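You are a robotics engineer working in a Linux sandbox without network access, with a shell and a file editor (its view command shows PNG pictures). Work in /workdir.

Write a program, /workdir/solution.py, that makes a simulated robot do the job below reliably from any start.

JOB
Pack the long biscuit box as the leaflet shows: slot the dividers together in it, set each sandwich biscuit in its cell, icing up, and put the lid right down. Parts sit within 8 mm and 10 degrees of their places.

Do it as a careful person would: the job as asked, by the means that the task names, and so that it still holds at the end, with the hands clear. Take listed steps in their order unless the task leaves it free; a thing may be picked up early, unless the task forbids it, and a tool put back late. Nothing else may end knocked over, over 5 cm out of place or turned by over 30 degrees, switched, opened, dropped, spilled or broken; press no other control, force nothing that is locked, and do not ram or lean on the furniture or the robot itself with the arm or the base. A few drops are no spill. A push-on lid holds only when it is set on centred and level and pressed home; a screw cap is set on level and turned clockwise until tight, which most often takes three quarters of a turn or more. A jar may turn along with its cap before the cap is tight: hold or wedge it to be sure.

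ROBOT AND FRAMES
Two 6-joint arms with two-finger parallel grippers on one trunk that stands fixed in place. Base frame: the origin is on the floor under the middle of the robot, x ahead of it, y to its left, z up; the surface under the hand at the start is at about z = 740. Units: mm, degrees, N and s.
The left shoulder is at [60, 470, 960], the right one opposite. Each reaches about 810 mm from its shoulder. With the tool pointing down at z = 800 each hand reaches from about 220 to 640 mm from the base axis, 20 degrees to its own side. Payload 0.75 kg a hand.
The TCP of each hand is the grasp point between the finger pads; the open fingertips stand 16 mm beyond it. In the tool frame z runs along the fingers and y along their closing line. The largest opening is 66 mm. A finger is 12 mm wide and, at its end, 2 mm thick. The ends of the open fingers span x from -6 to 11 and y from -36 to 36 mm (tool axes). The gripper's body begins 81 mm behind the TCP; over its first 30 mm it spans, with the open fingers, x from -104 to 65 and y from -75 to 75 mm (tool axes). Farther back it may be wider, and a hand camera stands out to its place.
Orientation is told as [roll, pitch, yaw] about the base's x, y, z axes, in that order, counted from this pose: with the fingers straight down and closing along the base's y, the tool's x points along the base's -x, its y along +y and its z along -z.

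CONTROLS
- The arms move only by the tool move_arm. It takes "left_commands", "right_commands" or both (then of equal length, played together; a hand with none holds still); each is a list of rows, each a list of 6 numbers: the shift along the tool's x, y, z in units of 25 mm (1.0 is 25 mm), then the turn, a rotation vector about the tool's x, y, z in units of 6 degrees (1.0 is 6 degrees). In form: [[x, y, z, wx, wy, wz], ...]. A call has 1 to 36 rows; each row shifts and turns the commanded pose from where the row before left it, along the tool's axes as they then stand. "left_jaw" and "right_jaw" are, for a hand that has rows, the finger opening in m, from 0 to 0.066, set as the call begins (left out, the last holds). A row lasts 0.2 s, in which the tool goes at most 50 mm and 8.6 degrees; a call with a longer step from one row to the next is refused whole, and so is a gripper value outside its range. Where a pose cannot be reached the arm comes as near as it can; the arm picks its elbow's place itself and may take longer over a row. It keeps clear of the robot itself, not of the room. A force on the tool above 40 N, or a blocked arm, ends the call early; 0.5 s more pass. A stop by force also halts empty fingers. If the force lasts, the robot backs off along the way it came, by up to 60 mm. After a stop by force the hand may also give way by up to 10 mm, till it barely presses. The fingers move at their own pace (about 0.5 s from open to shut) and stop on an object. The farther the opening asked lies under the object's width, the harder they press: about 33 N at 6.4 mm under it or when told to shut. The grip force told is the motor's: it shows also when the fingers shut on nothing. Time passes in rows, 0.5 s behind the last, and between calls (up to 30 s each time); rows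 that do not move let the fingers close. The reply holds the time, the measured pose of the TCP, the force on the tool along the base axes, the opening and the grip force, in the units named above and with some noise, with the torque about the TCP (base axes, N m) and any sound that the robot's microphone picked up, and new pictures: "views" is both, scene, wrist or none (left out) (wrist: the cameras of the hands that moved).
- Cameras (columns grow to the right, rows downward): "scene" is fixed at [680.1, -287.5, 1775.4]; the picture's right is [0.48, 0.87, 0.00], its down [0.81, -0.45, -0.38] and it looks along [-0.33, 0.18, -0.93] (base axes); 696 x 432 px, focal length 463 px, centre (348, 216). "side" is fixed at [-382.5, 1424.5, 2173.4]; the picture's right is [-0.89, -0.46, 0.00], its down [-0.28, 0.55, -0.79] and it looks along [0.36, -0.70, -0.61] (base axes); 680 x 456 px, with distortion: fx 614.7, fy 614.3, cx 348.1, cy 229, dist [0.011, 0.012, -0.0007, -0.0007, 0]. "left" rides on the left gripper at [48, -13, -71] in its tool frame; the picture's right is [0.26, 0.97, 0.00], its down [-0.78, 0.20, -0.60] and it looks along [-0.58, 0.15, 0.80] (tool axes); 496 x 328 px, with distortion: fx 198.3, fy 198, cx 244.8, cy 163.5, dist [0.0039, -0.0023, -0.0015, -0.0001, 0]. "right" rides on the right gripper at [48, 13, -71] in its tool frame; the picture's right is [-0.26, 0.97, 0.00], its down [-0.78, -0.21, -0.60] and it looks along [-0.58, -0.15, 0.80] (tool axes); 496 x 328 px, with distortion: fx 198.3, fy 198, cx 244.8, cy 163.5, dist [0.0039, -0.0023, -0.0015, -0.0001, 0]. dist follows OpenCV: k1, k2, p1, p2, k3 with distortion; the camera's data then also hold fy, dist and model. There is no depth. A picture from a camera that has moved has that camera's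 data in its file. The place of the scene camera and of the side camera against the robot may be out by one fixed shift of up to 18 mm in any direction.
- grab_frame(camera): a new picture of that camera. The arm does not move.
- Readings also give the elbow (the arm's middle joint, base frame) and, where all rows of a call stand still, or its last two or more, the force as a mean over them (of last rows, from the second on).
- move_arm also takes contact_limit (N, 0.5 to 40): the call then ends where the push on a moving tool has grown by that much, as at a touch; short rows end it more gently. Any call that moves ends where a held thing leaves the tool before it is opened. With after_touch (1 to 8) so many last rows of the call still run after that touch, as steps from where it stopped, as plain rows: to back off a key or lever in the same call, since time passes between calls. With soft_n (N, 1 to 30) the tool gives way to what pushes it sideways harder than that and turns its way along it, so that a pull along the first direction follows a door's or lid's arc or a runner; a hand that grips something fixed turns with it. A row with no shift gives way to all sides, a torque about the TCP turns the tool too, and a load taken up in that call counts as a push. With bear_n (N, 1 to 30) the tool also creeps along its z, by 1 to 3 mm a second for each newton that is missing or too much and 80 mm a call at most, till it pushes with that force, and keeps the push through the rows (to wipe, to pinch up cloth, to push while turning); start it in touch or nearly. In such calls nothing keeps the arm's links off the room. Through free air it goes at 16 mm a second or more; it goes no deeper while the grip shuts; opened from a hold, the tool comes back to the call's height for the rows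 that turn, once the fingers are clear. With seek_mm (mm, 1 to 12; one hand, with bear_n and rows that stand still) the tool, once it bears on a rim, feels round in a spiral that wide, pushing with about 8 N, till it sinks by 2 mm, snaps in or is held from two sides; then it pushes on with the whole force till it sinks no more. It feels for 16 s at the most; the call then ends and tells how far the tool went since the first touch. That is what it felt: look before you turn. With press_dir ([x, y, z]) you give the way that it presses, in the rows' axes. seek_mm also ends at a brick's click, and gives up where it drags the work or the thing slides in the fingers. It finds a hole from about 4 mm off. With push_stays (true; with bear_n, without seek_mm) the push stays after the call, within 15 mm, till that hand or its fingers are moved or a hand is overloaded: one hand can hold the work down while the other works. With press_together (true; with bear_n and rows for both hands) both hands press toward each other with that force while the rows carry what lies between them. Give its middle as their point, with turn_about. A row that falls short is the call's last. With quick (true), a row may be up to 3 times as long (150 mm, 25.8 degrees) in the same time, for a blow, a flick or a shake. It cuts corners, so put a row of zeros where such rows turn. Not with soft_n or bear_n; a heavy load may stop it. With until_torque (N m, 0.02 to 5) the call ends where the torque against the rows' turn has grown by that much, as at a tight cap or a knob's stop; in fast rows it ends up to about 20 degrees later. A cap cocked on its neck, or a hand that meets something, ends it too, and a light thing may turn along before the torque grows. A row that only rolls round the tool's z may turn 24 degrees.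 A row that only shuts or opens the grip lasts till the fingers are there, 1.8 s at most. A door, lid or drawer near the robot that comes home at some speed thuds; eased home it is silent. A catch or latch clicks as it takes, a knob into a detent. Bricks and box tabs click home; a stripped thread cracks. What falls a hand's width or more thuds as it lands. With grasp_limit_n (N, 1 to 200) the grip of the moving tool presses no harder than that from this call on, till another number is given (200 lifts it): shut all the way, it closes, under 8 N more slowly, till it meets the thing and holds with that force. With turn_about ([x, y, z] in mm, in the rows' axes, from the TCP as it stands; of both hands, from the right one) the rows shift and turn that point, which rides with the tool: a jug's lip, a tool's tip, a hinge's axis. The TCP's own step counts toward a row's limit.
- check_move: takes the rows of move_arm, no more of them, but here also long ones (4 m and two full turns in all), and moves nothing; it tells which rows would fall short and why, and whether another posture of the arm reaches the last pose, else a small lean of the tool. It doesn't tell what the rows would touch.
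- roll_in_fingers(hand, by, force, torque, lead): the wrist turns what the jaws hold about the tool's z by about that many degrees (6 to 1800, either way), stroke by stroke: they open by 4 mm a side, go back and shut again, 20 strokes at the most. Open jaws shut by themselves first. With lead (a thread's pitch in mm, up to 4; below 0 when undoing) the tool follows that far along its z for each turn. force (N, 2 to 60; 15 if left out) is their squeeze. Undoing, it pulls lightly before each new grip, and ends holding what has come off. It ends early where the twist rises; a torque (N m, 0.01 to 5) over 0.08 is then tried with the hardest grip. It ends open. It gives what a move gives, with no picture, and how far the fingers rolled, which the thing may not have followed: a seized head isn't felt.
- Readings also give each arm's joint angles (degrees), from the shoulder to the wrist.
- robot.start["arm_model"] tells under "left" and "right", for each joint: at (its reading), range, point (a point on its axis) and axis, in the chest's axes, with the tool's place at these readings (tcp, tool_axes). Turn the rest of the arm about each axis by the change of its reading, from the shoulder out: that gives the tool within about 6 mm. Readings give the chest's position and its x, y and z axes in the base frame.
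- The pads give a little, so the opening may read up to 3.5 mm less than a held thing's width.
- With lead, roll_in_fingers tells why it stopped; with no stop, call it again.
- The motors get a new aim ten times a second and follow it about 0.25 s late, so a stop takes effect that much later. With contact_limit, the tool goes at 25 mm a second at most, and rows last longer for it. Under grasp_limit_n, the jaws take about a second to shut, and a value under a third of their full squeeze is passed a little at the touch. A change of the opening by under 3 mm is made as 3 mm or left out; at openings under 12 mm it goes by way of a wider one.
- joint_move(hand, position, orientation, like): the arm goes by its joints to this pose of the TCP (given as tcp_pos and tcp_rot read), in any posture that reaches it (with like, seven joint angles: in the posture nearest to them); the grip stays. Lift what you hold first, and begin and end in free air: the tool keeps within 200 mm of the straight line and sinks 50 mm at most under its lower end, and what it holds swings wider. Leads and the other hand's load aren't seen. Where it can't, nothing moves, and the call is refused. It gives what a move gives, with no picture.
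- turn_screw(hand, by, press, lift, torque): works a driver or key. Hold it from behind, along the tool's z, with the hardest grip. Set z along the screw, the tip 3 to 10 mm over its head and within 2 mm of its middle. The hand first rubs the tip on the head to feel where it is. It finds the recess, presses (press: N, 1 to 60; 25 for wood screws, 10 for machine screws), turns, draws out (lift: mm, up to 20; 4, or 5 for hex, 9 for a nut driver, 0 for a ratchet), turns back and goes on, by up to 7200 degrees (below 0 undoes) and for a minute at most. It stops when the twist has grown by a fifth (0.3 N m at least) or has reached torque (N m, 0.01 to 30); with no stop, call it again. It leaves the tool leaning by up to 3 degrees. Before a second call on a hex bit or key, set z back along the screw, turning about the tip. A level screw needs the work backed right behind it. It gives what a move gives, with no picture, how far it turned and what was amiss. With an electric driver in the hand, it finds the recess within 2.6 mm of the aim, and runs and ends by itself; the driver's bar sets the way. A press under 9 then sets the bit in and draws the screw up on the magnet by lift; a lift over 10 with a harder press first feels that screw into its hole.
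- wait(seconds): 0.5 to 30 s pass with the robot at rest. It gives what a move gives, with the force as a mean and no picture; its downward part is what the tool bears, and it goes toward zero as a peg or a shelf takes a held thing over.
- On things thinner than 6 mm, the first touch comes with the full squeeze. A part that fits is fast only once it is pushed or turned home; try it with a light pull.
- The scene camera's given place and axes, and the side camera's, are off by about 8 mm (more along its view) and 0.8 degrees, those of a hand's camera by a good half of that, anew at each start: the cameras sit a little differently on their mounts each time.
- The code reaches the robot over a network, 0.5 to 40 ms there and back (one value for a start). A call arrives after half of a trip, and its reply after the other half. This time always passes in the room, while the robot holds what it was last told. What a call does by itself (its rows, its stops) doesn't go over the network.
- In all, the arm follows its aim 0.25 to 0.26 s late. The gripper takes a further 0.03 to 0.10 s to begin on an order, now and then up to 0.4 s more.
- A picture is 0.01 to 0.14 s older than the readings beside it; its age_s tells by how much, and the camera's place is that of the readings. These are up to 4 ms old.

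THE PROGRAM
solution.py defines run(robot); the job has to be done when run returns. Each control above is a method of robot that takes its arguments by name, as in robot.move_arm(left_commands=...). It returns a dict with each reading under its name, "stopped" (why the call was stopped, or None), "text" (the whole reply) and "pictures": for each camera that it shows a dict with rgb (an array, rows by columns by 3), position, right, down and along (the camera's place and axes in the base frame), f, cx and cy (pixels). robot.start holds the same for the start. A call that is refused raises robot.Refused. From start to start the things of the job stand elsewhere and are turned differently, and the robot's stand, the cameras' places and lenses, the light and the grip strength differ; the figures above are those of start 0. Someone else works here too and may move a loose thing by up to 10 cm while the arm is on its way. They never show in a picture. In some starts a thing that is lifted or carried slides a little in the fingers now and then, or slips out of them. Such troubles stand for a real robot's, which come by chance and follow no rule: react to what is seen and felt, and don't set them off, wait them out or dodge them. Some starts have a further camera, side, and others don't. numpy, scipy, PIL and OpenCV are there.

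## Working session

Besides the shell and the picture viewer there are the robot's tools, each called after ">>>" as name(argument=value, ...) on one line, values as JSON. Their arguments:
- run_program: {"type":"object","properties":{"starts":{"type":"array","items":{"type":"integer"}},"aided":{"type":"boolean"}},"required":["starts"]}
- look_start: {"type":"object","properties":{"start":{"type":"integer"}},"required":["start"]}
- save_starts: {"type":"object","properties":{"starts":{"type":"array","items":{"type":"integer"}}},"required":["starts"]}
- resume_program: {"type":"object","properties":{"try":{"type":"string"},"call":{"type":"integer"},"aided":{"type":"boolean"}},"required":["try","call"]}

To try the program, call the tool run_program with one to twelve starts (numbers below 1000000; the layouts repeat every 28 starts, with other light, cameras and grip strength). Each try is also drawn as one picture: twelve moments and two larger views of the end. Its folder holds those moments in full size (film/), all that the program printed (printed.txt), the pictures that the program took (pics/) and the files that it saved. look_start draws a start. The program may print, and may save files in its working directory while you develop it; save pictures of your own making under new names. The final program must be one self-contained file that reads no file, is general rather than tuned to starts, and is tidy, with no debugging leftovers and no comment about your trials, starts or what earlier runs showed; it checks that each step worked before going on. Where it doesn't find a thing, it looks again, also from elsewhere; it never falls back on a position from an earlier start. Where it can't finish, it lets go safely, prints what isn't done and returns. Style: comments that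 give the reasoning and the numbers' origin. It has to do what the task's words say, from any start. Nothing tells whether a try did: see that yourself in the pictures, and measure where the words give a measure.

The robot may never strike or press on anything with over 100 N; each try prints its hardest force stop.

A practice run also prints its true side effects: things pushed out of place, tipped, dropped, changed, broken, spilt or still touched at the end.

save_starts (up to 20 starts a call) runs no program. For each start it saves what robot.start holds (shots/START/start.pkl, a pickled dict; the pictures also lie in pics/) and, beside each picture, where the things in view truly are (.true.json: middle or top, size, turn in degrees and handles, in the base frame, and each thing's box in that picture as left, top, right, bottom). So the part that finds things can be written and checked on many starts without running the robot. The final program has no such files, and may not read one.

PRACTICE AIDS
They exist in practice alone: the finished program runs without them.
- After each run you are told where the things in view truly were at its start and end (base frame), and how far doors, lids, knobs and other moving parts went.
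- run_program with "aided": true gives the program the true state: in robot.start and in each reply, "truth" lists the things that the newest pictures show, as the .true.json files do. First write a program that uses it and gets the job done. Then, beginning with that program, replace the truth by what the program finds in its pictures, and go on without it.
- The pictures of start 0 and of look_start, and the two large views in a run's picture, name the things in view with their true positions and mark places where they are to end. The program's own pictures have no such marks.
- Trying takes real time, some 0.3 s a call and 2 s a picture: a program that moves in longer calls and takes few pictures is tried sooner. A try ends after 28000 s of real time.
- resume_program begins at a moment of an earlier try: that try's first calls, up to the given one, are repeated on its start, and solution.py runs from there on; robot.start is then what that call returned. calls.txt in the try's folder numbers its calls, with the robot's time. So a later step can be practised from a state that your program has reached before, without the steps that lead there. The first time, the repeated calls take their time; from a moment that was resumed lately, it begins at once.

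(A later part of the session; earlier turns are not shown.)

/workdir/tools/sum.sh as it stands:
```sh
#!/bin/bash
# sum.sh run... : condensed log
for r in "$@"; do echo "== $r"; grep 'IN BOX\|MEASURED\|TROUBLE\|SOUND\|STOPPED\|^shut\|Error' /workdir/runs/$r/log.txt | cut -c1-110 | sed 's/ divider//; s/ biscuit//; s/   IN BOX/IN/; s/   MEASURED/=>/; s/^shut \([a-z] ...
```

>>> run_program(starts=[28,29,37,47,45,33])

```text
start 28: the program ran to its end; ended at 885 s after 493 calls; force stops 0; side effects: none; picture: runs/027_start28/film.png
truly, at the start (base frame, mm): long biscuit box middle [369.0, -132.0, 757.0], turned -98.0 degrees; long divider middle [331.0, -439.0, 759.0], turned -90.0 degrees; short divider middle [460.0, -364.0, 759.0], turned 0.0 degrees; short divider middle [461.0, -414.0, 759.0], turned 0.0 degrees; short divider middle [461.0, -464.0, 759.0], turned 0.0 degrees; short divider middle [461.0, -514.0, 759.0], turned 0.0 degrees; heart sandwich biscuit middle [370.0, 106.0, 754.0], turned -93.0 degrees; flower sandwich biscuit middle [311.0, 242.0, 754.0], turned -93.0 degrees; round sandwich biscuit middle [505.0, 165.0, 754.0], turned -93.0 degrees; heart sandwich biscuit middle [377.0, 238.0, 754.0], turned -93.0 degrees; flower sandwich biscuit middle [436.0, 103.0, 754.0], turned -93.0 degrees; flower sandwich biscuit middle [308.0, 176.0, 754.0], turned -93.0 degrees; heart sandwich biscuit middle [443.0, 234.0, 754.0], turned -93.0 degrees; round sandwich biscuit middle [502.0, 99.0, 754.0], turned -93.0 degrees; flower sandwich biscuit middle [374.0, 172.0, 754.0], turned -93.0 degrees; heart sandwich biscuit middle [304.0, 110.0, 754.0], turned -93.0 degrees
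truly, at the end (base frame, mm): long biscuit box middle [372.0, -143.0, 757.0], turned -97.0 degrees; long divider middle [372.0, -143.0, 757.0], turned -97.0 degrees; short divider middle [369.0, -169.0, 757.0], turned -7.0 degrees; short divider middle [362.0, -220.0, 757.0], turned -7.0 degrees; short divider middle [376.0, -117.0, 757.0], turned -7.0 degrees; short divider middle [382.0, -65.0, 757.0], turned -7.0 degrees; heart sandwich biscuit middle [333.0, -242.0, 754.0], turned -97.0 degrees; flower sandwich biscuit middle [384.0, -249.0, 754.0], turned -97.0 degrees; round sandwich biscuit middle [398.0, -145.0, 754.0], turned -97.0 degrees; heart sandwich biscuit middle [349.0, -85.0, 754.0], turned -96.0 degrees; flower sandwich biscuit middle [407.0, -96.0, 754.0], turned -97.0 degrees; flower sandwich biscuit middle [358.0, -35.0, 754.0], turned -97.0 degrees; heart sandwich biscuit middle [391.0, -196.0, 754.0], turned -98.0 degrees; round sandwich biscuit middle [345.0, -137.0, 754.0], turned -97.0 degrees; flower sandwich biscuit middle [341.0, -189.0, 754.0], turned -97.0 degrees; heart sandwich biscuit middle [411.0, -41.0, 754.0], turned -97.0 degrees
Trouble: the flower isn't where it was.
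The box is packed and its lid is down.

start 29: the program ran to its end; ended at 781 s after 439 calls; force stops 0; side effects: none; picture: runs/027_start29/film.png
truly, at the start (base frame, mm): long biscuit box middle [410.0, -16.0, 757.0], turned -71.0 degrees; long divider middle [389.0, -333.0, 759.0], turned -101.0 degrees; short divider middle [531.0, -284.0, 759.0], turned -11.0 degrees; short divider middle [521.0, -333.0, 759.0], turned -11.0 degrees; short divider middle [512.0, -382.0, 759.0], turned -11.0 degrees; short divider middle [502.0, -431.0, 759.0], turned -11.0 degrees; heart sandwich biscuit middle [460.0, 229.0, 754.0], turned -90.0 degrees; flower sandwich biscuit middle [395.0, 361.0, 754.0], turned -90.0 degrees; round sandwich biscuit middle [592.0, 294.0, 754.0], turned -90.0 degrees; heart sandwich biscuit middle [461.0, 361.0, 754.0], turned -90.0 degrees; flower sandwich biscuit middle [526.0, 228.0, 754.0], turned -90.0 degrees; flower sandwich biscuit middle [394.0, 295.0, 754.0], turned -90.0 degrees; heart sandwich biscuit middle [527.0, 361.0, 754.0], turned -90.0 degrees; round sandwich biscuit middle [592.0, 228.0, 754.0], turned -90.0 degrees; flower sandwich biscuit middle [460.0, 295.0, 754.0], turned -90.0 degrees; heart sandwich biscuit middle [394.0, 229.0, 754.0], turned -90.0 degrees
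truly, at the end (base frame, mm): long biscuit box middle [414.0, -8.0, 757.0], turned -70.0 degrees; long divider middle [414.0, -8.0, 757.0], turned -70.0 degrees; short divider middle [440.0, -81.0, 757.0], turned 20.0 degrees; short divider middle [405.0, 17.0, 757.0], turned 21.0 degrees; short divider middle [423.0, -32.0, 757.0], turned 21.0 degrees; short divider middle [387.0, 65.0, 757.0], turned 21.0 degrees; heart sandwich biscuit middle [372.0, 31.0, 754.0], turned -68.0 degrees; flower sandwich biscuit middle [421.0, 51.0, 754.0], turned -70.0 degrees; round sandwich biscuit middle [439.0, 2.0, 754.0], turned -70.0 degrees; heart sandwich biscuit middle [401.0, 98.0, 754.0], turned -70.0 degrees; flower sandwich biscuit middle [408.0, -65.0, 754.0], turned -70.0 degrees; flower sandwich biscuit middle [354.0, 80.0, 754.0], turned -70.0 degrees; heart sandwich biscuit middle [461.0, -49.0, 754.0], turned -69.0 degrees; round sandwich biscuit middle [389.0, -15.0, 754.0], turned -70.0 degrees; flower sandwich biscuit middle [471.0, -97.0, 754.0], turned -69.0 degrees; heart sandwich biscuit middle [425.0, -114.0, 754.0], turned -70.0 degrees
The box is packed and its lid is down.

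start 37: the program ran to its end; ended at 1030 s after 563 calls; force stops 0; side effects: none; picture: runs/027_start37/film.png
truly, at the start (base frame, mm): long biscuit box middle [473.0, -119.0, 757.0], turned -99.0 degrees; long divider middle [442.0, -421.0, 759.0], turned -104.0 degrees; short divider middle [598.0, -411.0, 759.0], turned -24.0 degrees; short divider middle [578.0, -457.0, 759.0], turned -24.0 degrees; short divider middle [558.0, -503.0, 759.0], turned -24.0 degrees; short divider middle [538.0, -549.0, 759.0], turned -24.0 degrees; heart sandwich biscuit middle [522.0, 113.0, 754.0], turned -82.0 degrees; flower sandwich biscuit middle [439.0, 235.0, 754.0], turned -82.0 degrees; round sandwich biscuit middle [644.0, 196.0, 754.0], turned -82.0 degrees; heart sandwich biscuit middle [504.0, 244.0, 754.0], turned -82.0 degrees; flower sandwich biscuit middle [587.0, 122.0, 754.0], turned -82.0 degrees; flower sandwich biscuit middle [447.0, 170.0, 754.0], turned -82.0 degrees; heart sandwich biscuit middle [569.0, 253.0, 754.0], turned -82.0 degrees; round sandwich biscuit middle [653.0, 131.0, 754.0], turned -82.0 degrees; flower sandwich biscuit middle [513.0, 179.0, 754.0], turned -82.0 degrees; heart sandwich biscuit middle [456.0, 104.0, 754.0], turned -82.0 degrees
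truly, at the end (base frame, mm): long biscuit box middle [472.0, -116.0, 757.0], turned -98.0 degrees; long divider middle [471.0, -116.0, 757.0], turned -98.0 degrees; short divider middle [468.0, -142.0, 757.0], turned -9.0 degrees; short divider middle [482.0, -39.0, 757.0], turned -8.0 degrees; short divider middle [461.0, -193.0, 757.0], turned -8.0 degrees; short divider middle [475.0, -90.0, 757.0], turned -11.0 degrees; heart sandwich biscuit middle [455.0, -65.0, 754.0], turned -98.0 degrees; flower sandwich biscuit middle [503.0, -67.0, 754.0], turned -97.0 degrees; round sandwich biscuit middle [497.0, -120.0, 754.0], turned -127.0 degrees; heart sandwich biscuit middle [429.0, -215.0, 754.0], turned -98.0 degrees; flower sandwich biscuit middle [438.0, -165.0, 754.0], turned -97.0 degrees; flower sandwich biscuit middle [460.0, -10.0, 754.0], turned -97.0 degrees; heart sandwich biscuit middle [490.0, -172.0, 754.0], turned -97.0 degrees; round sandwich biscuit middle [447.0, -114.0, 754.0], turned -129.0 degrees; flower sandwich biscuit middle [482.0, -223.0, 754.0], turned -98.0 degrees; heart sandwich biscuit middle [514.0, -12.0, 754.0], turned -97.0 degrees
Trouble: the flower isn't where it was.
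Trouble: the fingers don't get down to the lid.
The box is packed and its lid is down.

start 47: the program ran to its end; ended at 919 s after 483 calls; force stops 0; side effects: none; picture: runs/027_start47/film.png
truly, at the start (base frame, mm): long biscuit box middle [332.0, -125.0, 757.0], turned -90.0 degrees; long divider middle [260.0, -418.0, 759.0], turned 62.0 degrees; short divider middle [425.0, -389.0, 759.0], turned -13.0 degrees; short divider middle [413.0, -438.0, 759.0], turned -13.0 degrees; short divider middle [402.0, -486.0, 759.0], turned -13.0 degrees; short divider middle [390.0, -535.0, 759.0], turned -13.0 degrees; heart sandwich biscuit middle [348.0, 102.0, 754.0], turned -85.0 degrees; flower sandwich biscuit middle [271.0, 227.0, 754.0], turned -85.0 degrees; round sandwich biscuit middle [474.0, 179.0, 754.0], turned -85.0 degrees; heart sandwich biscuit middle [336.0, 233.0, 754.0], turned -85.0 degrees; flower sandwich biscuit middle [414.0, 108.0, 754.0], turned -85.0 degrees; flower sandwich biscuit middle [277.0, 161.0, 754.0], turned -85.0 degrees; heart sandwich biscuit middle [402.0, 239.0, 754.0], turned -85.0 degrees; round sandwich biscuit middle [480.0, 114.0, 754.0], turned -85.0 degrees; flower sandwich biscuit middle [342.0, 167.0, 754.0], turned -85.0 degrees; heart sandwich biscuit middle [283.0, 96.0, 754.0], turned -85.0 degrees
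truly, at the end (base frame, mm): long biscuit box middle [336.0, -125.0, 757.0], turned -90.0 degrees; long divider middle [335.0, -124.0, 757.0], turned -90.0 degrees; short divider middle [335.0, -202.0, 757.0], turned 0.0 degrees; short divider middle [335.0, -98.0, 757.0], turned -1.0 degrees; short divider middle [335.0, -150.0, 757.0], turned -1.0 degrees; short divider middle [336.0, -46.0, 757.0], turned -2.0 degrees; heart sandwich biscuit middle [307.0, -228.0, 754.0], turned -90.0 degrees; flower sandwich biscuit middle [360.0, -230.0, 754.0], turned -89.0 degrees; round sandwich biscuit middle [313.0, -125.0, 754.0], turned -108.0 degrees; heart sandwich biscuit middle [310.0, -74.0, 754.0], turned -91.0 degrees; flower sandwich biscuit middle [363.0, -72.0, 754.0], turned -90.0 degrees; flower sandwich biscuit middle [308.0, -175.0, 754.0], turned -90.0 degrees; heart sandwich biscuit middle [366.0, -178.0, 754.0], turned -88.0 degrees; round sandwich biscuit middle [362.0, -123.0, 754.0], turned -92.0 degrees; flower sandwich biscuit middle [308.0, -20.0, 754.0], turned -91.0 degrees; heart sandwich biscuit middle [363.0, -19.0, 754.0], turned -93.0 degrees
The box is packed and its lid is down.

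start 45: the program ran to its end; ended at 962 s after 516 calls; force stops 0; side effects: none; picture: runs/027_start45/film.png
truly, at the start (base frame, mm): long biscuit box middle [430.0, 6.0, 757.0], turned -93.0 degrees; long divider middle [359.0, -345.0, 759.0], turned -105.0 degrees; short divider middle [520.0, -248.0, 759.0], turned -8.0 degrees; short divider middle [513.0, -298.0, 759.0], turned -8.0 degrees; short divider middle [506.0, -347.0, 759.0], turned -8.0 degrees; short divider middle [500.0, -397.0, 759.0], turned -8.0 degrees; heart sandwich biscuit middle [440.0, 224.0, 754.0], turned -97.0 degrees; flower sandwich biscuit middle [389.0, 362.0, 754.0], turned -97.0 degrees; round sandwich biscuit middle [578.0, 274.0, 754.0], turned -97.0 degrees; heart sandwich biscuit middle [455.0, 355.0, 754.0], turned -97.0 degrees; flower sandwich biscuit middle [505.0, 216.0, 754.0], turned -97.0 degrees; flower sandwich biscuit middle [382.0, 297.0, 754.0], turned -97.0 degrees; heart sandwich biscuit middle [520.0, 347.0, 754.0], turned -97.0 degrees; round sandwich biscuit middle [571.0, 208.0, 754.0], turned -97.0 degrees; flower sandwich biscuit middle [447.0, 289.0, 754.0], turned -97.0 degrees; heart sandwich biscuit middle [374.0, 231.0, 754.0], turned -97.0 degrees
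truly, at the end (base frame, mm): long biscuit box middle [394.0, -42.0, 757.0], turned -91.0 degrees; long divider middle [395.0, -41.0, 757.0], turned -91.0 degrees; short divider middle [393.0, -119.0, 757.0], turned -2.0 degrees; short divider middle [396.0, -15.0, 757.0], turned -1.0 degrees; short divider middle [397.0, 37.0, 757.0], turned 0.0 degrees; short divider middle [394.0, -67.0, 757.0], turned -1.0 degrees; heart sandwich biscuit middle [363.0, -144.0, 754.0], turned -88.0 degrees; flower sandwich biscuit middle [421.0, 10.0, 754.0], turned -92.0 degrees; round sandwich biscuit middle [420.0, -43.0, 754.0], turned -89.0 degrees; heart sandwich biscuit middle [423.0, 62.0, 754.0], turned -93.0 degrees; flower sandwich biscuit middle [368.0, -94.0, 754.0], turned -92.0 degrees; flower sandwich biscuit middle [371.0, 61.0, 754.0], turned -92.0 degrees; heart sandwich biscuit middle [422.0, -97.0, 754.0], turned -89.0 degrees; round sandwich biscuit middle [369.0, -38.0, 754.0], turned -92.0 degrees; flower sandwich biscuit middle [418.0, -147.0, 754.0], turned -91.0 degrees; heart sandwich biscuit middle [369.0, 12.0, 754.0], turned -90.0 degrees
Trouble: the right arm can't reach [618.  -1. 812.].
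Trouble: the right arm can't reach [618.  -1. 812.].
Trouble: the right arm can't reach [618.  -1. 812.].
Trouble: the right arm can't reach [618.  -1. 812.].
Trouble: the right arm can't reach [618.  -1. 812.].
Trouble: the right arm can't reach [618.  -1. 812.].
Not done. Still to be packed: lid.

start 33: the program ran to its end; ended at 407 s after 222 calls; force stops 0; side effects: none; picture: runs/027_start33/film.png
truly, at the start (base frame, mm): long biscuit box middle [469.0, -163.0, 757.0], turned -92.0 degrees; long divider middle [420.0, -496.0, 759.0], turned 111.0 degrees; short divider middle [583.0, -382.0, 759.0], turned 4.0 degrees; short divider middle [586.0, -432.0, 759.0], turned 4.0 degrees; short divider middle [590.0, -482.0, 759.0], turned 4.0 degrees; short divider middle [593.0, -532.0, 759.0], turned 4.0 degrees; heart sandwich biscuit middle [514.0, 57.0, 754.0], turned -86.0 degrees; flower sandwich biscuit middle [438.0, 184.0, 754.0], turned -86.0 degrees; round sandwich biscuit middle [641.0, 133.0, 754.0], turned -86.0 degrees; heart sandwich biscuit middle [504.0, 189.0, 754.0], turned -86.0 degrees; flower sandwich biscuit middle [580.0, 62.0, 754.0], turned -86.0 degrees; flower sandwich biscuit middle [443.0, 118.0, 754.0], turned -86.0 degrees; heart sandwich biscuit middle [570.0, 194.0, 754.0], turned -86.0 degrees; round sandwich biscuit middle [646.0, 67.0, 754.0], turned -86.0 degrees; flower sandwich biscuit middle [509.0, 123.0, 754.0], turned -86.0 degrees; heart sandwich biscuit middle [448.0, 52.0, 754.0], turned -86.0 degrees
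truly, at the end (base frame, mm): long biscuit box middle [483.0, -154.0, 757.0], turned -108.0 degrees; long divider middle [548.0, -234.0, 784.0], turned 149.0 degrees; short divider middle [588.0, -381.0, 765.0], turned 6.0 degrees; short divider middle [526.0, -221.0, 786.0], turned -116.0 degrees; short divider middle [570.0, -248.0, 780.0], turned -122.0 degrees; short divider middle [615.0, -274.0, 775.0], turned -123.0 degrees; heart sandwich biscuit middle [514.0, 57.0, 754.0], turned -86.0 degrees; flower sandwich biscuit middle [438.0, 184.0, 754.0], turned -86.0 degrees; round sandwich biscuit middle [641.0, 133.0, 754.0], turned -86.0 degrees; heart sandwich biscuit middle [504.0, 189.0, 754.0], turned -86.0 degrees; flower sandwich biscuit middle [580.0, 62.0, 754.0], turned -86.0 degrees; flower sandwich biscuit middle [443.0, 118.0, 754.0], turned -86.0 degrees; heart sandwich biscuit middle [570.0, 194.0, 754.0], turned -86.0 degrees; round sandwich biscuit middle [646.0, 67.0, 754.0], turned -86.0 degrees; flower sandwich biscuit middle [509.0, 123.0, 754.0], turned -86.0 degrees; heart sandwich biscuit middle [448.0, 52.0, 754.0], turned -86.0 degrees
Trouble: the short divider doesn't show in the fingers.
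Trouble: the short divider doesn't sit right.
Trouble: the short divider isn't where it was.
Trouble: no short divider is to be seen.
Trouble: the box isn't where it was.
Trouble: the short divider doesn't show in the fingers.
Not done. Still to be packed: short divider, heart, flower, round biscuit, heart, flower, flower, heart, round biscuit, flower, heart, lid.
```

View /workdir/runs/027_start28/film.png

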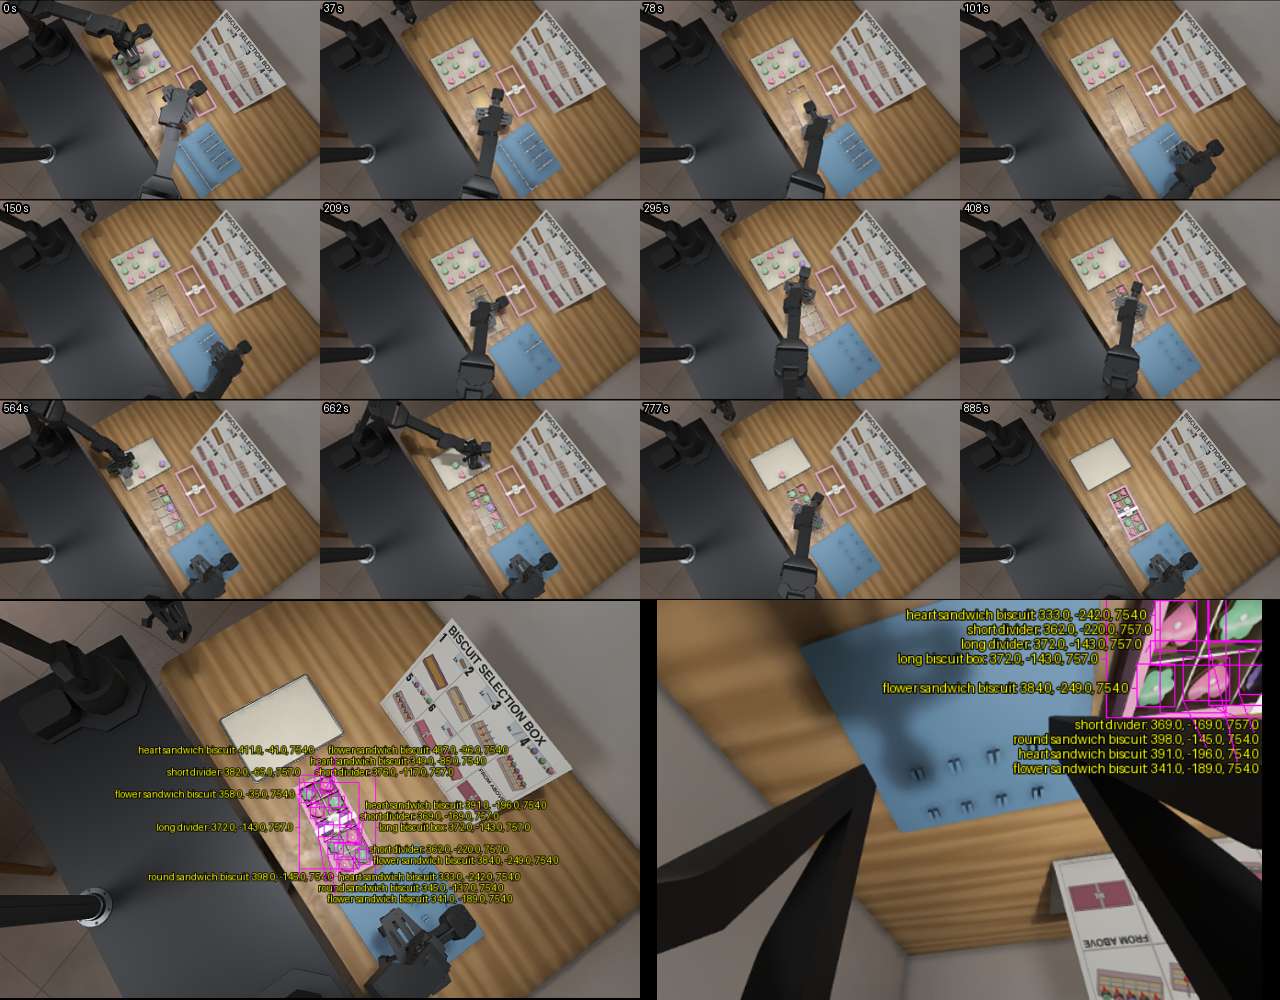

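```bash
cd /workdir && cp -r src src_v027 && ls runs/027_start28 runs/027_start28/film && tools/sum.sh 027_start33 && tools/sum.sh 027_start45 | tail -n 20
```

```text
runs/027_start28:
calls.txt
dbg.pkl
film
film.png
log.txt
pics
printed.txt
solution.py

runs/027_start28/film:
00_0s.png
01_37s.png
02_78s.png
03_101s.png
04_150s.png
05_209s.png
06_295s.png
07_408s.png
08_564s.png
09_662s.png
10_777s.png
11_885s.png
== 027_start33
shut r 1.0 24.3
IN long [5.6 -8.5 50.5] -2.94 0.59 -0.23
IN long [-1.3 -0.3 27.7] -0.06 -4.48 -0.06
IN long [-0.5 -0.4 19.8] 0.06 -3.29 0.11
=> long [-0.0 -0.5 0.2] 0.03 -0.05 0.05
shut r 1.0 23.6
IN short [-1.4 77.1 46.8] 23.07 -0.12 -0.12
IN short [0.5 78.0 25.0] 0.08 -0.54 0.47
=> short [-0.4 -0.1 -0.2] -0.04 -0.05 0.12
shut r 1.0 23.9
IN short [-0.2 22.4 48.7] 22.72 0.18 0.07
IN short [-0.6 26.2 26.1] 0.19 0.16 0.30
=> short [-1.3 -0.0 -0.6] -0.23 0.29 0.30
shut r 1.0 24.3
IN short [-2.5 -30.2 49.1] 22.72 0.18 0.30
IN short [-0.7 -24.1 27.3] 0.48 -0.41 -0.04
=> short [-1.4 0.5 -0.6] -0.55 0.69 0.32
shut r 1.0 24.4
IN short [-0.6 -79.8 48.3] 23.39 0.45 -4.97
TROUBLE the short doesn't show in the fingers
IN short [-1.8 -75.7 48.6] 29.40 -0.09 -0.79
IN short [-0.7 -77.2 47.3] 23.22 -0.02 0.17
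IN short [2.7 -73.7 32.6] 6.27 -2.02 -6.77
=> short None
=> short None
=> short [1.7 5.5 0.2] -2.05 3.57 0.60
TROUBLE the short doesn't sit right
TROUBLE the short isn't where it was
TROUBLE no short is to be seen
shut r 1.0 24.2
TROUBLE the box isn't where it was
IN short [0.1 -74.8 52.8] 23.25 0.54 -2.48
TROUBLE the short doesn't show in the fingers
=> short [-0.1 0.5 0.0] 0.05 -0.03 -0.01
=> short None
=> short [-0.1 -0.0 0.2] 0.29 -0.05 0.03
=> short [-0.1 0.1 -0.0] -0.90 0.23 -0.02
=> heart [-1.1 0.7 -1.0] 2.55 0.49 0.08
=> heart [-2.7 -0.3 -1.4] 2.94 0.17 0.14
=> heart [-0.5 0.2 -0.0] -0.73 0.10 -0.07
=> flower [-0.4 -2.7 -0.6] -0.05 0.94 -0.71
=> flower [0.4 -1.4 0.9] -0.69 0.39 -0.01
=> flower [0.3 -0.4 0.5] 0.53 0.02 -0.33
=> flower [-1.6 0.2 -0.2] 0.12 0.24 -0.60
=> round [-0.5 1.9 0.7] 0.05 -0.24 -0.17
=> round [-0.3 -1.2 0.2] 2.12 0.13 -0.87
=> heart [2.5 -2.3 0.6] 2.00 0.44 0.44
TROUBLE the right arm can't reach [618.  -1. 812.]
TROUBLE the right arm can't reach [618.  -1. 812.]
TROUBLE the right arm can't reach [618.  -1. 812.]
TROUBLE the right arm can't reach [618.  -1. 812.]
TROUBLE the right arm can't reach [618.  -1. 812.]
TROUBLE the right arm can't reach [618.  -1. 812.]
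```

```bash
cd /workdir && grep -n 'shut r' runs/027_start33/log.txt; awk '/^shut right/{n++} n>=5' runs/027_start33/log.txt | cut -c1-170 | head -n 90; cat tools/show.py
```

```text
50:shut right 1.0 24.3 [387.4 -404.3 760.1] yaw -67.88 tilt 0.06 0.14
96:shut right 1.0 23.6 [580.4 -533.0 760.4] yaw 4.73 tilt -0.13 -5.11
138:shut right 1.0 23.9 [574.1 -483.8 759.5] yaw 4.79 tilt 0.09 0.39
177:shut right 1.0 24.3 [572.9 -433.6 760.3] yaw 4.72 tilt 0.08 -0.14
229:shut right 1.0 24.4 [469.5 -257.2 761.3] yaw 89.84 tilt -0.01 0.04
383:shut right 1.0 24.2 [568.9 -383.4 760.5] yaw 4.77 tilt 0.15 -0.12
shut right 1.0 24.4 [469.5 -257.2 761.3] yaw 89.84 tilt -0.01 0.04
      mv r by [ 0.    0.   42.12] err [-0.38 -0.42 -0.71] str 466 sag [ 0.17 -1.25 -0.43 -0.05 -0.05  0.25]
      mv r by [-17.34  11.37   0.71] err [ 0.15 -0.84 -0.34] str 455 sag [ 0.22 -1.21 -0.52 -0.09  0.06  0.41]
look 35 right t=257.9 open 1.0 [451.8 -247.1 803.2] yaw 22.83 tilt 0.14 -0.16
   fit 66 <genexpr> short divider m19 s0.70 pic 35 [ 1.28  0.22  1.48 -0.11 -0.53  0.09]
   fit 67 <genexpr> short divider m25 s0.96 pic 35 [ 1.32  0.27  0.77 -0.3  -4.94 -0.31]
   fit 68 locate box m180 s0.76 pic 35 
      -> box [470.7 -159.1 740.1] yaw -0.29 tilt 0.00 0.00 off [ 1.16 -0.02 -0.08 -2.92 -0.45  0.89]
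   IN BOX short divider [-0.6 -79.8 48.3] yaw 23.39 tilt 0.45 -4.97
      mv r by [ 1.72  2.55 -9.22] err [-0.56  0.76  1.26] str 475 sag [ 0.22 -1.18 -0.5  -0.19 -0.01  0.35]
      mv r by [  0.56  -0.76 -10.26] err [-0.2   1.94  5.11] str 474 sag [ 0.22 -1.18 -0.5  -0.19 -0.01  0.35]
      mv r by [-1.38  5.44 -7.11] err [3.16 1.23 6.18] str 474 sag [ 0.22 -1.18 -0.5  -0.19 -0.01  0.35]
look 36 right t=265.6 open 1.4 [454.8 -235.9 788.8] yaw 0.21 tilt -0.03 4.05
   fit 69 <genexpr> short divider m10 s0.40 pic 36 [-1.75 -0.01 -0.27 -0.    0.04 -0.03]
   fit 70 <genexpr> short divider m13 s0.52 pic 36 [-2.03 -0.2   0.25  0.54 -1.35 -0.34]
TROUBLE the short divider doesn't show in the fingers
      mv r by [ 0.    0.   15.78] err [-0.52 -0.31 -1.  ] str 477 sag [ 0.22 -1.18 -0.5  -0.19 -0.01  0.35]
      mv r by [-1.35 -8.46  0.57] err [-0.71 -1.33 -0.3 ] str 476 sag [ 0.22 -1.16 -0.56 -0.1  -0.01  0.24]
look 37 right t=269.5 open 1.0 [452.1 -245.8 804.1] yaw 22.40 tilt -0.52 5.04
   fit 71 <genexpr> short divider m24 s0.96 pic 37 [-1.97  0.08  0.49  0.   -0.88  0.07]
   fit 72 <genexpr> short divider m24 s0.96 pic 37 [-1.96  0.06  0.39  0.   -1.02  0.18]
   fit 73 locate box m161 s0.78 pic 37 
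      -> box [481.6 -161.9 740.0] yaw -6.69 tilt 0.00 0.00 off [ 1.18 -0.15 -0.13 -2.82 -0.39  0.77]
   IN BOX short divider [-1.8 -75.7 48.6] yaw 29.40 tilt -0.09 -0.79
      mv r by [ 0.87 -0.3   0.13] err [-0.78  0.7  -0.25] str 478 sag [ 0.19 -1.14 -0.61 -0.12  0.02  0.32]
look 38 right t=271.7 open 1.0 [452.1 -245.0 804.5] yaw 16.30 tilt -0.23 5.80
   fit 74 <genexpr> short divider m24 s0.96 pic 38 [ 0.01 -0.01 -0.02  0.01 -0.07  0.04]
   fit 75 <genexpr> short divider m24 s0.96 pic 38 [ 0.03 -0.04 -0.17  0.01 -0.09  0.22]
   fit 76 locate box m155 s0.78 pic 38 
      -> box [480.7 -162.8 740.1] yaw -6.71 tilt 0.00 0.00 off [ 1.18 -0.08 -0.08 -2.87 -0.25  0.8 ]
   IN BOX short divider [-0.7 -77.2 47.3] yaw 23.22 tilt -0.02 0.17
      mv r by [ 0.5  -0.82 -9.98] err [0.14 0.79 0.18] str 476 sag [ 0.16 -1.14 -0.6  -0.12  0.05  0.32]
      mv r by [-0.14 -0.79 -9.18] err [1.08 1.33 5.27] str 475 sag [ 0.16 -1.14 -0.6  -0.12  0.05  0.32]
      mv r by [-1.91  6.93 -7.27] err [2.7  1.35 4.2 ] str 475 sag [ 0.16 -1.14 -0.6  -0.12  0.05  0.32]
look 39 right t=278.9 open 1.4 [454.2 -236.3 787.1] yaw -6.38 tilt 0.22 5.14
   fit 77 <genexpr> short divider m8 s0.32 pic 39 [-0.02  0.03  0.27  0.01 -0.03  0.  ]
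   fit 78 <genexpr> short divider m15 s0.62 pic 39 [-1.07 -0.82  1.59  2.62 -6.14 -0.41]
   fit 79 locate box m119 s0.73 pic 39 
      -> box [489.5 -166.4 740.0] yaw -11.78 tilt 0.00 0.00 off [ 1.19 -0.2  -0.13 -2.78 -0.18  0.76]
   IN BOX short divider [2.7 -73.7 32.6] yaw 6.27 tilt -2.02 -6.77
      mv r by [ -1.17  -2.11 -11.32] err [0.02 6.36 4.04] str 486 sag [ 0.16 -1.14 -0.6  -0.12  0.05  0.32]
      mv r by [-0.02 -6.36 -4.04] err [0.34 2.   1.33] str 486 sag [ 0.11 -1.11 -0.56 -0.14  0.06  0.3 ]
      mv r by [-0.34 -2.   -1.33] err [-0.66 -0.05  0.16] str 486 sag [ 0.08 -1.09 -0.58 -0.08  0.03  0.28]
      mv r by [  0.66   0.05 -12.16] err [2.67 1.59 3.34] str 485 sag [ 0.08 -1.09 -0.58 -0.08  0.03  0.28]
      mv r by [-2.67 -1.59 -8.34] err [2.99 2.14 7.44] str 485 sag [ 0.08 -1.09 -0.58 -0.08  0.03  0.28]
      mv r by [ 0.    0.   20.28] err [-0.45 -0.12 -1.51] str 488 sag [ 0.08 -1.09 -0.58 -0.08  0.03  0.28]
look 40 right t=298.8 open 65.5 [455.8 -236.7 787.7] yaw -12.47 tilt 2.29 11.80
   fit 80 locate box m161 s0.55 pic 40 
      -> box [493.5 -166.7 740.0] yaw -12.42 tilt 0.00 0.00 off [ 1.19 -0.19 -0.13 -2.92 -0.3   0.77]
   fit 81 measure short divider m12 s0.15 pic 40 [ 0.59 -1.16 -0.04  0.15  0.55 -0.22]
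   fit 82 measure short divider m33 s0.43 pic 40 [ 0.81 -2.49  0.31 -0.49  0.11  1.1 ]
   fit 83 measure short divider m5 s0.08 pic 40 [ 0.2   0.22  0.   -0.04  0.06  3.27]
   fit 84 measure short divider m35 s0.46 pic 40 [ -0.58  -3.86   0.29   0.01   0.05 -11.41]
   MEASURED short divider None
      mv r by [ 6.76 -6.05 56.29] err [ 0.91 -1.25 -0.09] str 474 sag [ 0.13 -1.12 -0.53 -0.07 -0.02  0.27]
look 41 right t=301.3 open 65.5 [463.8 -244.2 843.9] yaw -0.27 tilt -0.08 0.05
   fit 85 locate box m263 s0.64 pic 41 
      -> box [494.3 -166.3 740.1] yaw -12.58 tilt 0.00 0.00 off [ 1.18 -0.09 -0.1  -2.82 -0.52  0.83]
   fit 86 measure short divider m28 s0.35 pic 41 [-0.16  0.07 -0.   -0.04 -0.01 -0.08]
   fit 87 measure short divider m31 s0.46 pic 41 [-1.23 -0.01  0.   -0.02 -0.2  -0.12]
   fit 88 measure short divider m9 s0.16 pic 41 [-0.4  -2.08 -0.16  0.43  0.01 -0.55]
   fit 89 measure short divider m27 s0.43 pic 41 [  0.02   0.09  -0.    -0.02   0.01 -11.91]
   MEASURED short divider None
      mv r by [ 4.63 -9.34  1.03] err [1.51 0.86 1.47] str 474 sag [ 0.16 -1.07 -0.53 -0.14  0.1   0.28]
look 42 right t=305.0 open 65.5 [470.1 -252.7 846.0] yaw 49.82 tilt -0.10 -0.53
   fit 90 locate box m222 s0.51 pic 42 
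      -> box [492.6 -166.7 740.1] yaw -12.55 tilt 0.00 0.00 off [ 1.16 -0.14 -0.13 -2.8  -0.25  0.88]
   fit 91 measure short divider m67 s0.93 pic 42 [ 1.68  5.49  0.19  3.58  0.53 -2.05]
   fit 92 measure short divider m65 s0.87 pic 42 [ 2.09  3.14 -0.16  4.4   0.36 -2.05]
   fit 93 measure short divider m64 s0.84 pic 42 [0.29 5.64 0.21 3.53 0.27 9.73]
   fit 94 measure short divider m17 s0.21 pic 42 [ 1.95  1.34  0.12 -0.41  0.66 -4.25]
   MEASURED short divider [1.7 5.5 0.2] yaw -2.05 tilt 3.57 0.60
      mv r by [-2.55 20.31 -2.16] err [-0.03  0.01 -1.31] str 482 sag [ 0.17 -1.11 -0.54 -0.18  0.14  0.34]
look 43 right t=310.3 open 65.5 [467.7 -232.3 842.6] yaw -49.84 tilt 0.09 -0.05
   fit 95 locate box m153 s0.48 pic 43 
   fit 96 locate box m154 s0.49 pic 43 
TROUBLE the short divider doesn't sit right
      mv r by [ -8.93  -1.34 -51.56] err [-0.39  0.77  0.08] str 458 sag [ 0.14 -1.1  -0.55 -0.18  0.14  0.31]
look 44 right t=314.5 open 65.5 [458.3 -233.0 790.9] yaw -14.58 tilt 3.59 0.58
   fit 97 locate short divider m29 s0.38 pic 44 
   fit 98 locate short divider m9 s0.15 pic 44 
   fit 99 locate short divider m21 s0.51 pic 44 
TROUBLE the short divider isn't where it was
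      mv r by [-21.81  10.45 144.71] err [-0.45 -2.01 -0.69] str 491 sag [ 0.2  -1.09 -0.61 -0.19  0.11  0.28]
look 45 right t=317.5 open 65.5 [436.0 -224.4 935.2] yaw -20.28 tilt -0.11 0.19
   fit 100 locate short divider m51 s0.61 pic 45 
   fit 101 locate short divider m41 s0.51 pic 45 
   fit 102 locate short divider m20 s0.25 pic 45 
   fit 103 locate short divider m63 s0.78 pic 45 
      -> short divider [581.2 -369.8 762.4] yaw 3.89 tilt 0.00 0.00 off [ 1.17 -0.17 -0.18 -2.92 -0.51  0.9 ]
import sys,pickle,cv2,numpy as np
# show.py run cols scale n1 n2 ... (fit numbers; pN = raw look N)
D=pickle.load(open(f'/workdir/runs/{sys.argv[1]}/dbg.pkl','rb'));cols=int(sys.argv[2]);sc=float(sys.argv[3]);ims=[]
for a in sys.argv[4:]:
    if a[0]=='p':
        im=cv2.imdecode(D['looks'][int(a[1:])-1]['picture']['rgb'],1)[::-1,::-1,::-1];im=cv2.resize((255*(im/255)**.8).astype(np.uint8),(744,492),interpolation=cv2.INTER_CUBIC);cv2.putText(im,a,(4,18),0,.55,(0,255,255),1)
    else: im=cv2.imdecode(D['ims'][int(a)],1)
    ims.append(cv2.resize(im,None,fx=sc,fy=sc,interpolation=cv2.INTER_AREA))
while len(ims)%cols: ims.append(ims[0]*0)
cv2.imwrite('/workdir/v/a.png',np.vstack([np.hstack(ims[i:i+cols]) for i in range(0,len(ims),cols)]))
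```

```bash
cd /workdir && awk '/^look 32 /{n=1} n' runs/027_start33/log.txt | cut -c1-170 | head -n 32; python3 tools/show.py 027_start33 3 0.8 p33 p34 67 p36 71 p39 && echo ok
```

```text
look 32 right t=235.4 open 65.5 [535.5 -465.0 935.8] yaw -35.03 tilt -0.10 -0.23
      mv r by [-17.54  19.74  -0.22] err [ 0.96 -0.18 -0.09] str 498 sag [ 0.24 -1.31 -0.37 -0.16 -0.07  0.37]
look 33 right t=239.3 open 65.5 [518.9 -445.4 935.5] yaw 19.92 tilt 0.13 -0.27
   fit 63 locate short divider m32 s0.94 pic 33 
      -> short divider [469.0 -237.1 746.0] yaw -90.64 tilt 0.00 0.00 off [ 1.17 -0.12 -0.14 -2.91 -0.45  0.89]
   fit 64 locate short divider m70 s0.82 pic 33 
      -> short divider [585.8 -382.3 746.0] yaw 4.73 tilt 0.00 0.00 off [ 1.17 -0.11 -0.13 -2.84 -0.44  0.88]
      mv r by [ -50.11  187.43 -142.59] err [ 0.07 -0.69  0.45] str 464 sag [ 0.22 -1.27 -0.42 -0.04 -0.04  0.26]
look 34 right t=243.7 open 65.5 [469.2 -258.4 793.5] yaw 89.36 tilt -0.25 0.33
   fit 65 locate short divider m40 s0.98 pic 34 
      -> short divider [469.7 -237.1 746.0] yaw 89.80 tilt 0.00 0.00 off [ 1.16 -0.11 -0.13 -2.97 -0.47  0.88]
      mv r by [  0.3    0.93 -16.5 ] err [0.12 1.12 0.23] str 463 sag [ 0.19 -1.26 -0.42 -0.05  0.01  0.17]
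      mv r by [-0.12 -1.12 -0.23] err [-0.95 -0.01  0.12] str 463 sag [ 0.17 -1.25 -0.43 -0.05 -0.05  0.25]
      mv r by [  0.95   0.01 -16.12] err [0.12 0.5  0.51] str 462 sag [ 0.17 -1.25 -0.43 -0.05 -0.05  0.25]
shut right 1.0 24.4 [469.5 -257.2 761.3] yaw 89.84 tilt -0.01 0.04
      mv r by [ 0.    0.   42.12] err [-0.38 -0.42 -0.71] str 466 sag [ 0.17 -1.25 -0.43 -0.05 -0.05  0.25]
      mv r by [-17.34  11.37   0.71] err [ 0.15 -0.84 -0.34] str 455 sag [ 0.22 -1.21 -0.52 -0.09  0.06  0.41]
look 35 right t=257.9 open 1.0 [451.8 -247.1 803.2] yaw 22.83 tilt 0.14 -0.16
   fit 66 <genexpr> short divider m19 s0.70 pic 35 [ 1.28  0.22  1.48 -0.11 -0.53  0.09]
   fit 67 <genexpr> short divider m25 s0.96 pic 35 [ 1.32  0.27  0.77 -0.3  -4.94 -0.31]
   fit 68 locate box m180 s0.76 pic 35 
      -> box [470.7 -159.1 740.1] yaw -0.29 tilt 0.00 0.00 off [ 1.16 -0.02 -0.08 -2.92 -0.45  0.89]
   IN BOX short divider [-0.6 -79.8 48.3] yaw 23.39 tilt 0.45 -4.97
      mv r by [ 1.72  2.55 -9.22] err [-0.56  0.76  1.26] str 475 sag [ 0.22 -1.18 -0.5  -0.19 -0.01  0.35]
      mv r by [  0.56  -0.76 -10.26] err [-0.2   1.94  5.11] str 474 sag [ 0.22 -1.18 -0.5  -0.19 -0.01  0.35]
      mv r by [-1.38  5.44 -7.11] err [3.16 1.23 6.18] str 474 sag [ 0.22 -1.18 -0.5  -0.19 -0.01  0.35]
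look 36 right t=265.6 open 1.4 [454.8 -235.9 788.8] yaw 0.21 tilt -0.03 4.05
   fit 69 <genexpr> short divider m10 s0.40 pic 36 [-1.75 -0.01 -0.27 -0.    0.04 -0.03]
   fit 70 <genexpr> short divider m13 s0.52 pic 36 [-2.03 -0.2   0.25  0.54 -1.35 -0.34]
TROUBLE the short divider doesn't show in the fingers
      mv r by [ 0.    0.   15.78] err [-0.52 -0.31 -1.  ] str 477 sag [ 0.22 -1.18 -0.5  -0.19 -0.01  0.35]
      mv r by [-1.35 -8.46  0.57] err [-0.71 -1.33 -0.3 ] str 476 sag [ 0.22 -1.16 -0.56 -0.1  -0.01  0.24]
ok
```

```bash
cd /workdir && grep -n -- '-> lid' runs/027_start*/log.txt | cut -c1-120; cat tools/lids.json; echo; for s in 28 37 29 47; do echo == $s; grep -n -B6 -A3 TROUBLE runs/027_start$s/log.txt | cut -c1-150; done
```

```text
runs/027_start28/log.txt:864:      -> lid [567.0 -129.3 740.0] yaw -8.17 tilt 0.00 0.00 off [ 0.5   0.09 -0.44 -1.41  0.
runs/027_start28/log.txt:868:      -> lid [567.0 -128.1 740.0] yaw -8.33 tilt 0.00 0.00 off [ 0.5   0.15 -0.41 -1.42  0.
runs/027_start29/log.txt:776:      -> lid [595.0 -0.5 740.0] yaw 0.68 tilt 0.00 0.00 off [ 0.08  0.02 -0.17  0.22  1.42 
runs/027_start29/log.txt:780:      -> lid [596.2 3.1 740.0] yaw 0.61 tilt 0.00 0.00 off [ 0.08  0.09 -0.16 -0.01  1.23 -
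runs/027_start29/log.txt:794:      -> lid [406.0 -25.3 774.5] yaw -32.68 tilt 0.00 0.00 off [ 0.38 -0.14  0.01 -0.78  1.
runs/027_start29/log.txt:798:      -> lid [405.8 -25.5 774.5] yaw -32.63 tilt 0.00 0.00 off [ 0.38 -0.1   0.01 -0.81  0.
runs/027_start37/log.txt:878:      -> lid [639.3 -109.2 740.0] yaw 0.99 tilt 0.00 0.00 off [ 0.87 -0.12 -0.15 -2.82  1.6
runs/027_start37/log.txt:882:      -> lid [641.3 -109.9 740.0] yaw 0.81 tilt 0.00 0.00 off [ 0.88  0.07 -0.09 -2.87  1.3
runs/027_start37/log.txt:893:      -> lid [640.5 -108.1 740.0] yaw 1.08 tilt 0.00 0.00 off [ 0.87 -0.05 -0.13 -2.86  1.5
runs/027_start37/log.txt:909:      -> lid [462.7 -130.1 774.2] yaw -63.01 tilt 0.00 0.00 off [ 0.88 -0.07 -0.15 -3.11  1
runs/027_start37/log.txt:913:      -> lid [462.6 -130.1 774.2] yaw -63.07 tilt 0.00 0.00 off [ 0.88 -0.05 -0.14 -3.13  1
runs/027_start45/log.txt:948:      -> lid [615.8 -1.3 740.0] yaw -2.84 tilt 0.00 0.00 off [ 0.33 -0.19  0.2  -0.93 -1.  
runs/027_start47/log.txt:840:      -> lid [480.6 -121.1 740.0] yaw -9.57 tilt 0.00 0.00 off [-1.34 -0.12 -0.33  1.88  1.
runs/027_start47/log.txt:844:      -> lid [481.4 -119.7 740.0] yaw -9.72 tilt 0.00 0.00 off [-1.34 -0.12 -0.34  1.91  1.
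{"0": [563.0, -124.0, -7.110023034104316], "1": [596.0, 2.0, -0.8541757159235033], "2": [557.0, -54.0, 0.7097861136216891], "3": [546.0, -104.0, 0.7097861136216891], "4": [585.0, -54.0, -0.8541757159235033], "5": [637.0, -153.0, 0.7097861136216891], "6": [537.0, -136.0, 2.273747943166896], "7": [547.0, -163.0, -2.41813754546871], "8": [518.0, -50.0, 0.7097861136216891], "9": [645.0, -109.0, 0.7097861136216891], "10": [561.0, -116.0, -0.8541757159235033], "11": [636.0, -158.0, -0.8541757159235033], "12": [571.0, -144.0, -0.8541757159235033], "13": [477.0, -157.0, 8.529595261347694], "14": [526.0, -10.0, 5.401671602257295], "15": [521.0, -160.0, -7.110023034104316], "16": [597.0, -154.0, -0.8541757159235033], "17": [614.0, 2.0, -2.41813754546871], "18": [572.0, -22.0, -0.8541757159235033], "19": [482.0, -119.0, -10.237946693194715], "20": [537.0, -106.0, 0.7097861136216891], "21": [612.0, -71.0, 3.837709772712089], "22": [510.0, -62.0, -0.8541757159235033], "23": [596.0, -178.0, 0.7097861136216891], "24": [602.0, -44.0, 3.837709772712089], "25": [545.0, -129.0, 0.7097861136216891], "26": [591.0, -106.0, 0.7097861136216891], "27": [515.0, -113.0, 5.401671602257295]}
== 28
487-      mv l by [ -2.65   0.31 -42.7 ] err [ 0.63 -1.57  0.23] str 519 sag [ 0.12 -1.14 -0.51 -0.06 -0.04  0.29]
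488-      mv l by [ 0.    0.   33.22] err [ 0.24 -1.54  0.67] str 522 sag [ 0.12 -1.14 -0.51 -0.06 -0.04  0.29]
489-      mv l by [ 29.05 443.15 152.23] err [ 0.23 -0.29 -0.79] str 316 sag [ 0.11 -1.17 -0.54 -0.03  0.02  0.2 ]
490-      mv r by [ -48.07  423.57 -155.19] err [-1.12 -2.59 -0.42] str 500 sag [ 0.35 -1.03 -0.84 -0.14  0.52  0.55]
491-look 64 right t=522.5 open 65.9 [269.2 -22.2 784.8] yaw 59.95 tilt -0.10 0.63
492-   fit 159 locate flower m0 s0.00 pic 64 
493:TROUBLE the flower isn't where it was
494-      mv r by [-43.88   2.22 150.77] err [-0.48 -0.17 -0.26] str 517 sag [ 0.3  -1.08 -0.77 -0.07  0.42  0.42]
495-look 65 right t=526.2 open 65.9 [224.8 -20.9 936.3] yaw -0.25 tilt -0.36 -0.18
496-   fit 160 locate flower m72 s1.00 pic 65 
== 37
715-      mv l by [ -2.54   2.51 -47.19] err [-1.18  1.64 -1.11] str 491 sag [ 0.14 -1.4  -0.29 -0.16 -0.27  0.13]
716-      mv l by [ 0.    0.   35.04] err [-1.   -0.27  1.47] str 492 sag [ 0.14 -1.4  -0.29 -0.16 -0.27  0.13]
717-      mv l by [-19.6  440.24 151.43] err [-3.09 -0.49 -0.68] str 316 sag [ 0.23 -1.22 -0.48 -0.18 -0.23  0.21]
718-      mv r by [   1.51  420.6  -155.3 ] err [ 0.15 -0.16  0.68] str 523 sag [-0.05 -1.32 -0.5  -0.27  0.05  0.09]
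719-look 76 right t=832.6 open 66.0 [322.5 -18.7 785.0] yaw 29.65 tilt -0.03 -0.34
720-   fit 221 locate flower m0 s0.00 pic 76 
721:TROUBLE the flower isn't where it was
722-      mv r by [-47.22  -1.3  150.63] err [ 1.19 -0.76  0.15] str 535 sag [-0.   -1.33 -0.48 -0.27  0.01  0.03]
723-look 77 right t=835.4 open 66.0 [276.8 -20.5 936.1] yaw -0.45 tilt 0.06 -0.07
724-   fit 222 locate flower m72 s1.00 pic 77 
--
882-      -> lid [641.3 -109.9 740.0] yaw 0.81 tilt 0.00 0.00 off [ 0.88  0.07 -0.09 -2.87  1.37  1.68]
883-      mv r by [  0.64  -1.72 -15.33] err [1.16 0.14 1.63] str 563 sag [-0.12 -1.73  0.07 -0.51 -0.17  0.13]
884-      mv r by [-1.16 -0.14 -1.63] err [1.57 0.4  2.43] str 563 sag [-0.12 -1.71  0.11 -0.39 -0.13  0.  ]
885-      mv r by [-1.57 -0.4  -2.43] err [0.76 2.51 3.36] str 563 sag [-0.12 -1.65  0.16 -0.5  -0.04  0.01]
886-      mv r by [-0.76 -2.51 -3.36] err [ 0.29 -0.35  0.95] str 563 sag [-0.12 -1.65  0.21 -0.51 -0.12  0.07]
887-      mv r by [ -0.29   0.35 -16.95] err [1.63 1.69 5.58] str 563 sag [-0.12 -1.65  0.21 -0.51 -0.12  0.07]
888:TROUBLE the fingers don't get down to the lid
889-      mv r by [ 0.    0.   16.07] err [ 0.69 -1.27  3.86] str 564 sag [-0.12 -1.65  0.21 -0.51 -0.12  0.07]
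890-      mv r by [-3.35  1.51  4.89] err [-3.39  0.93 -2.22] str 572 sag [-0.21 -1.62  0.1  -0.38 -0.2  -0.1 ]
891-look 90 right t=965.9 open 65.6 [641.6 -107.5 796.6] yaw 34.09 tilt -0.44 -31.49
== 29
== 47
```

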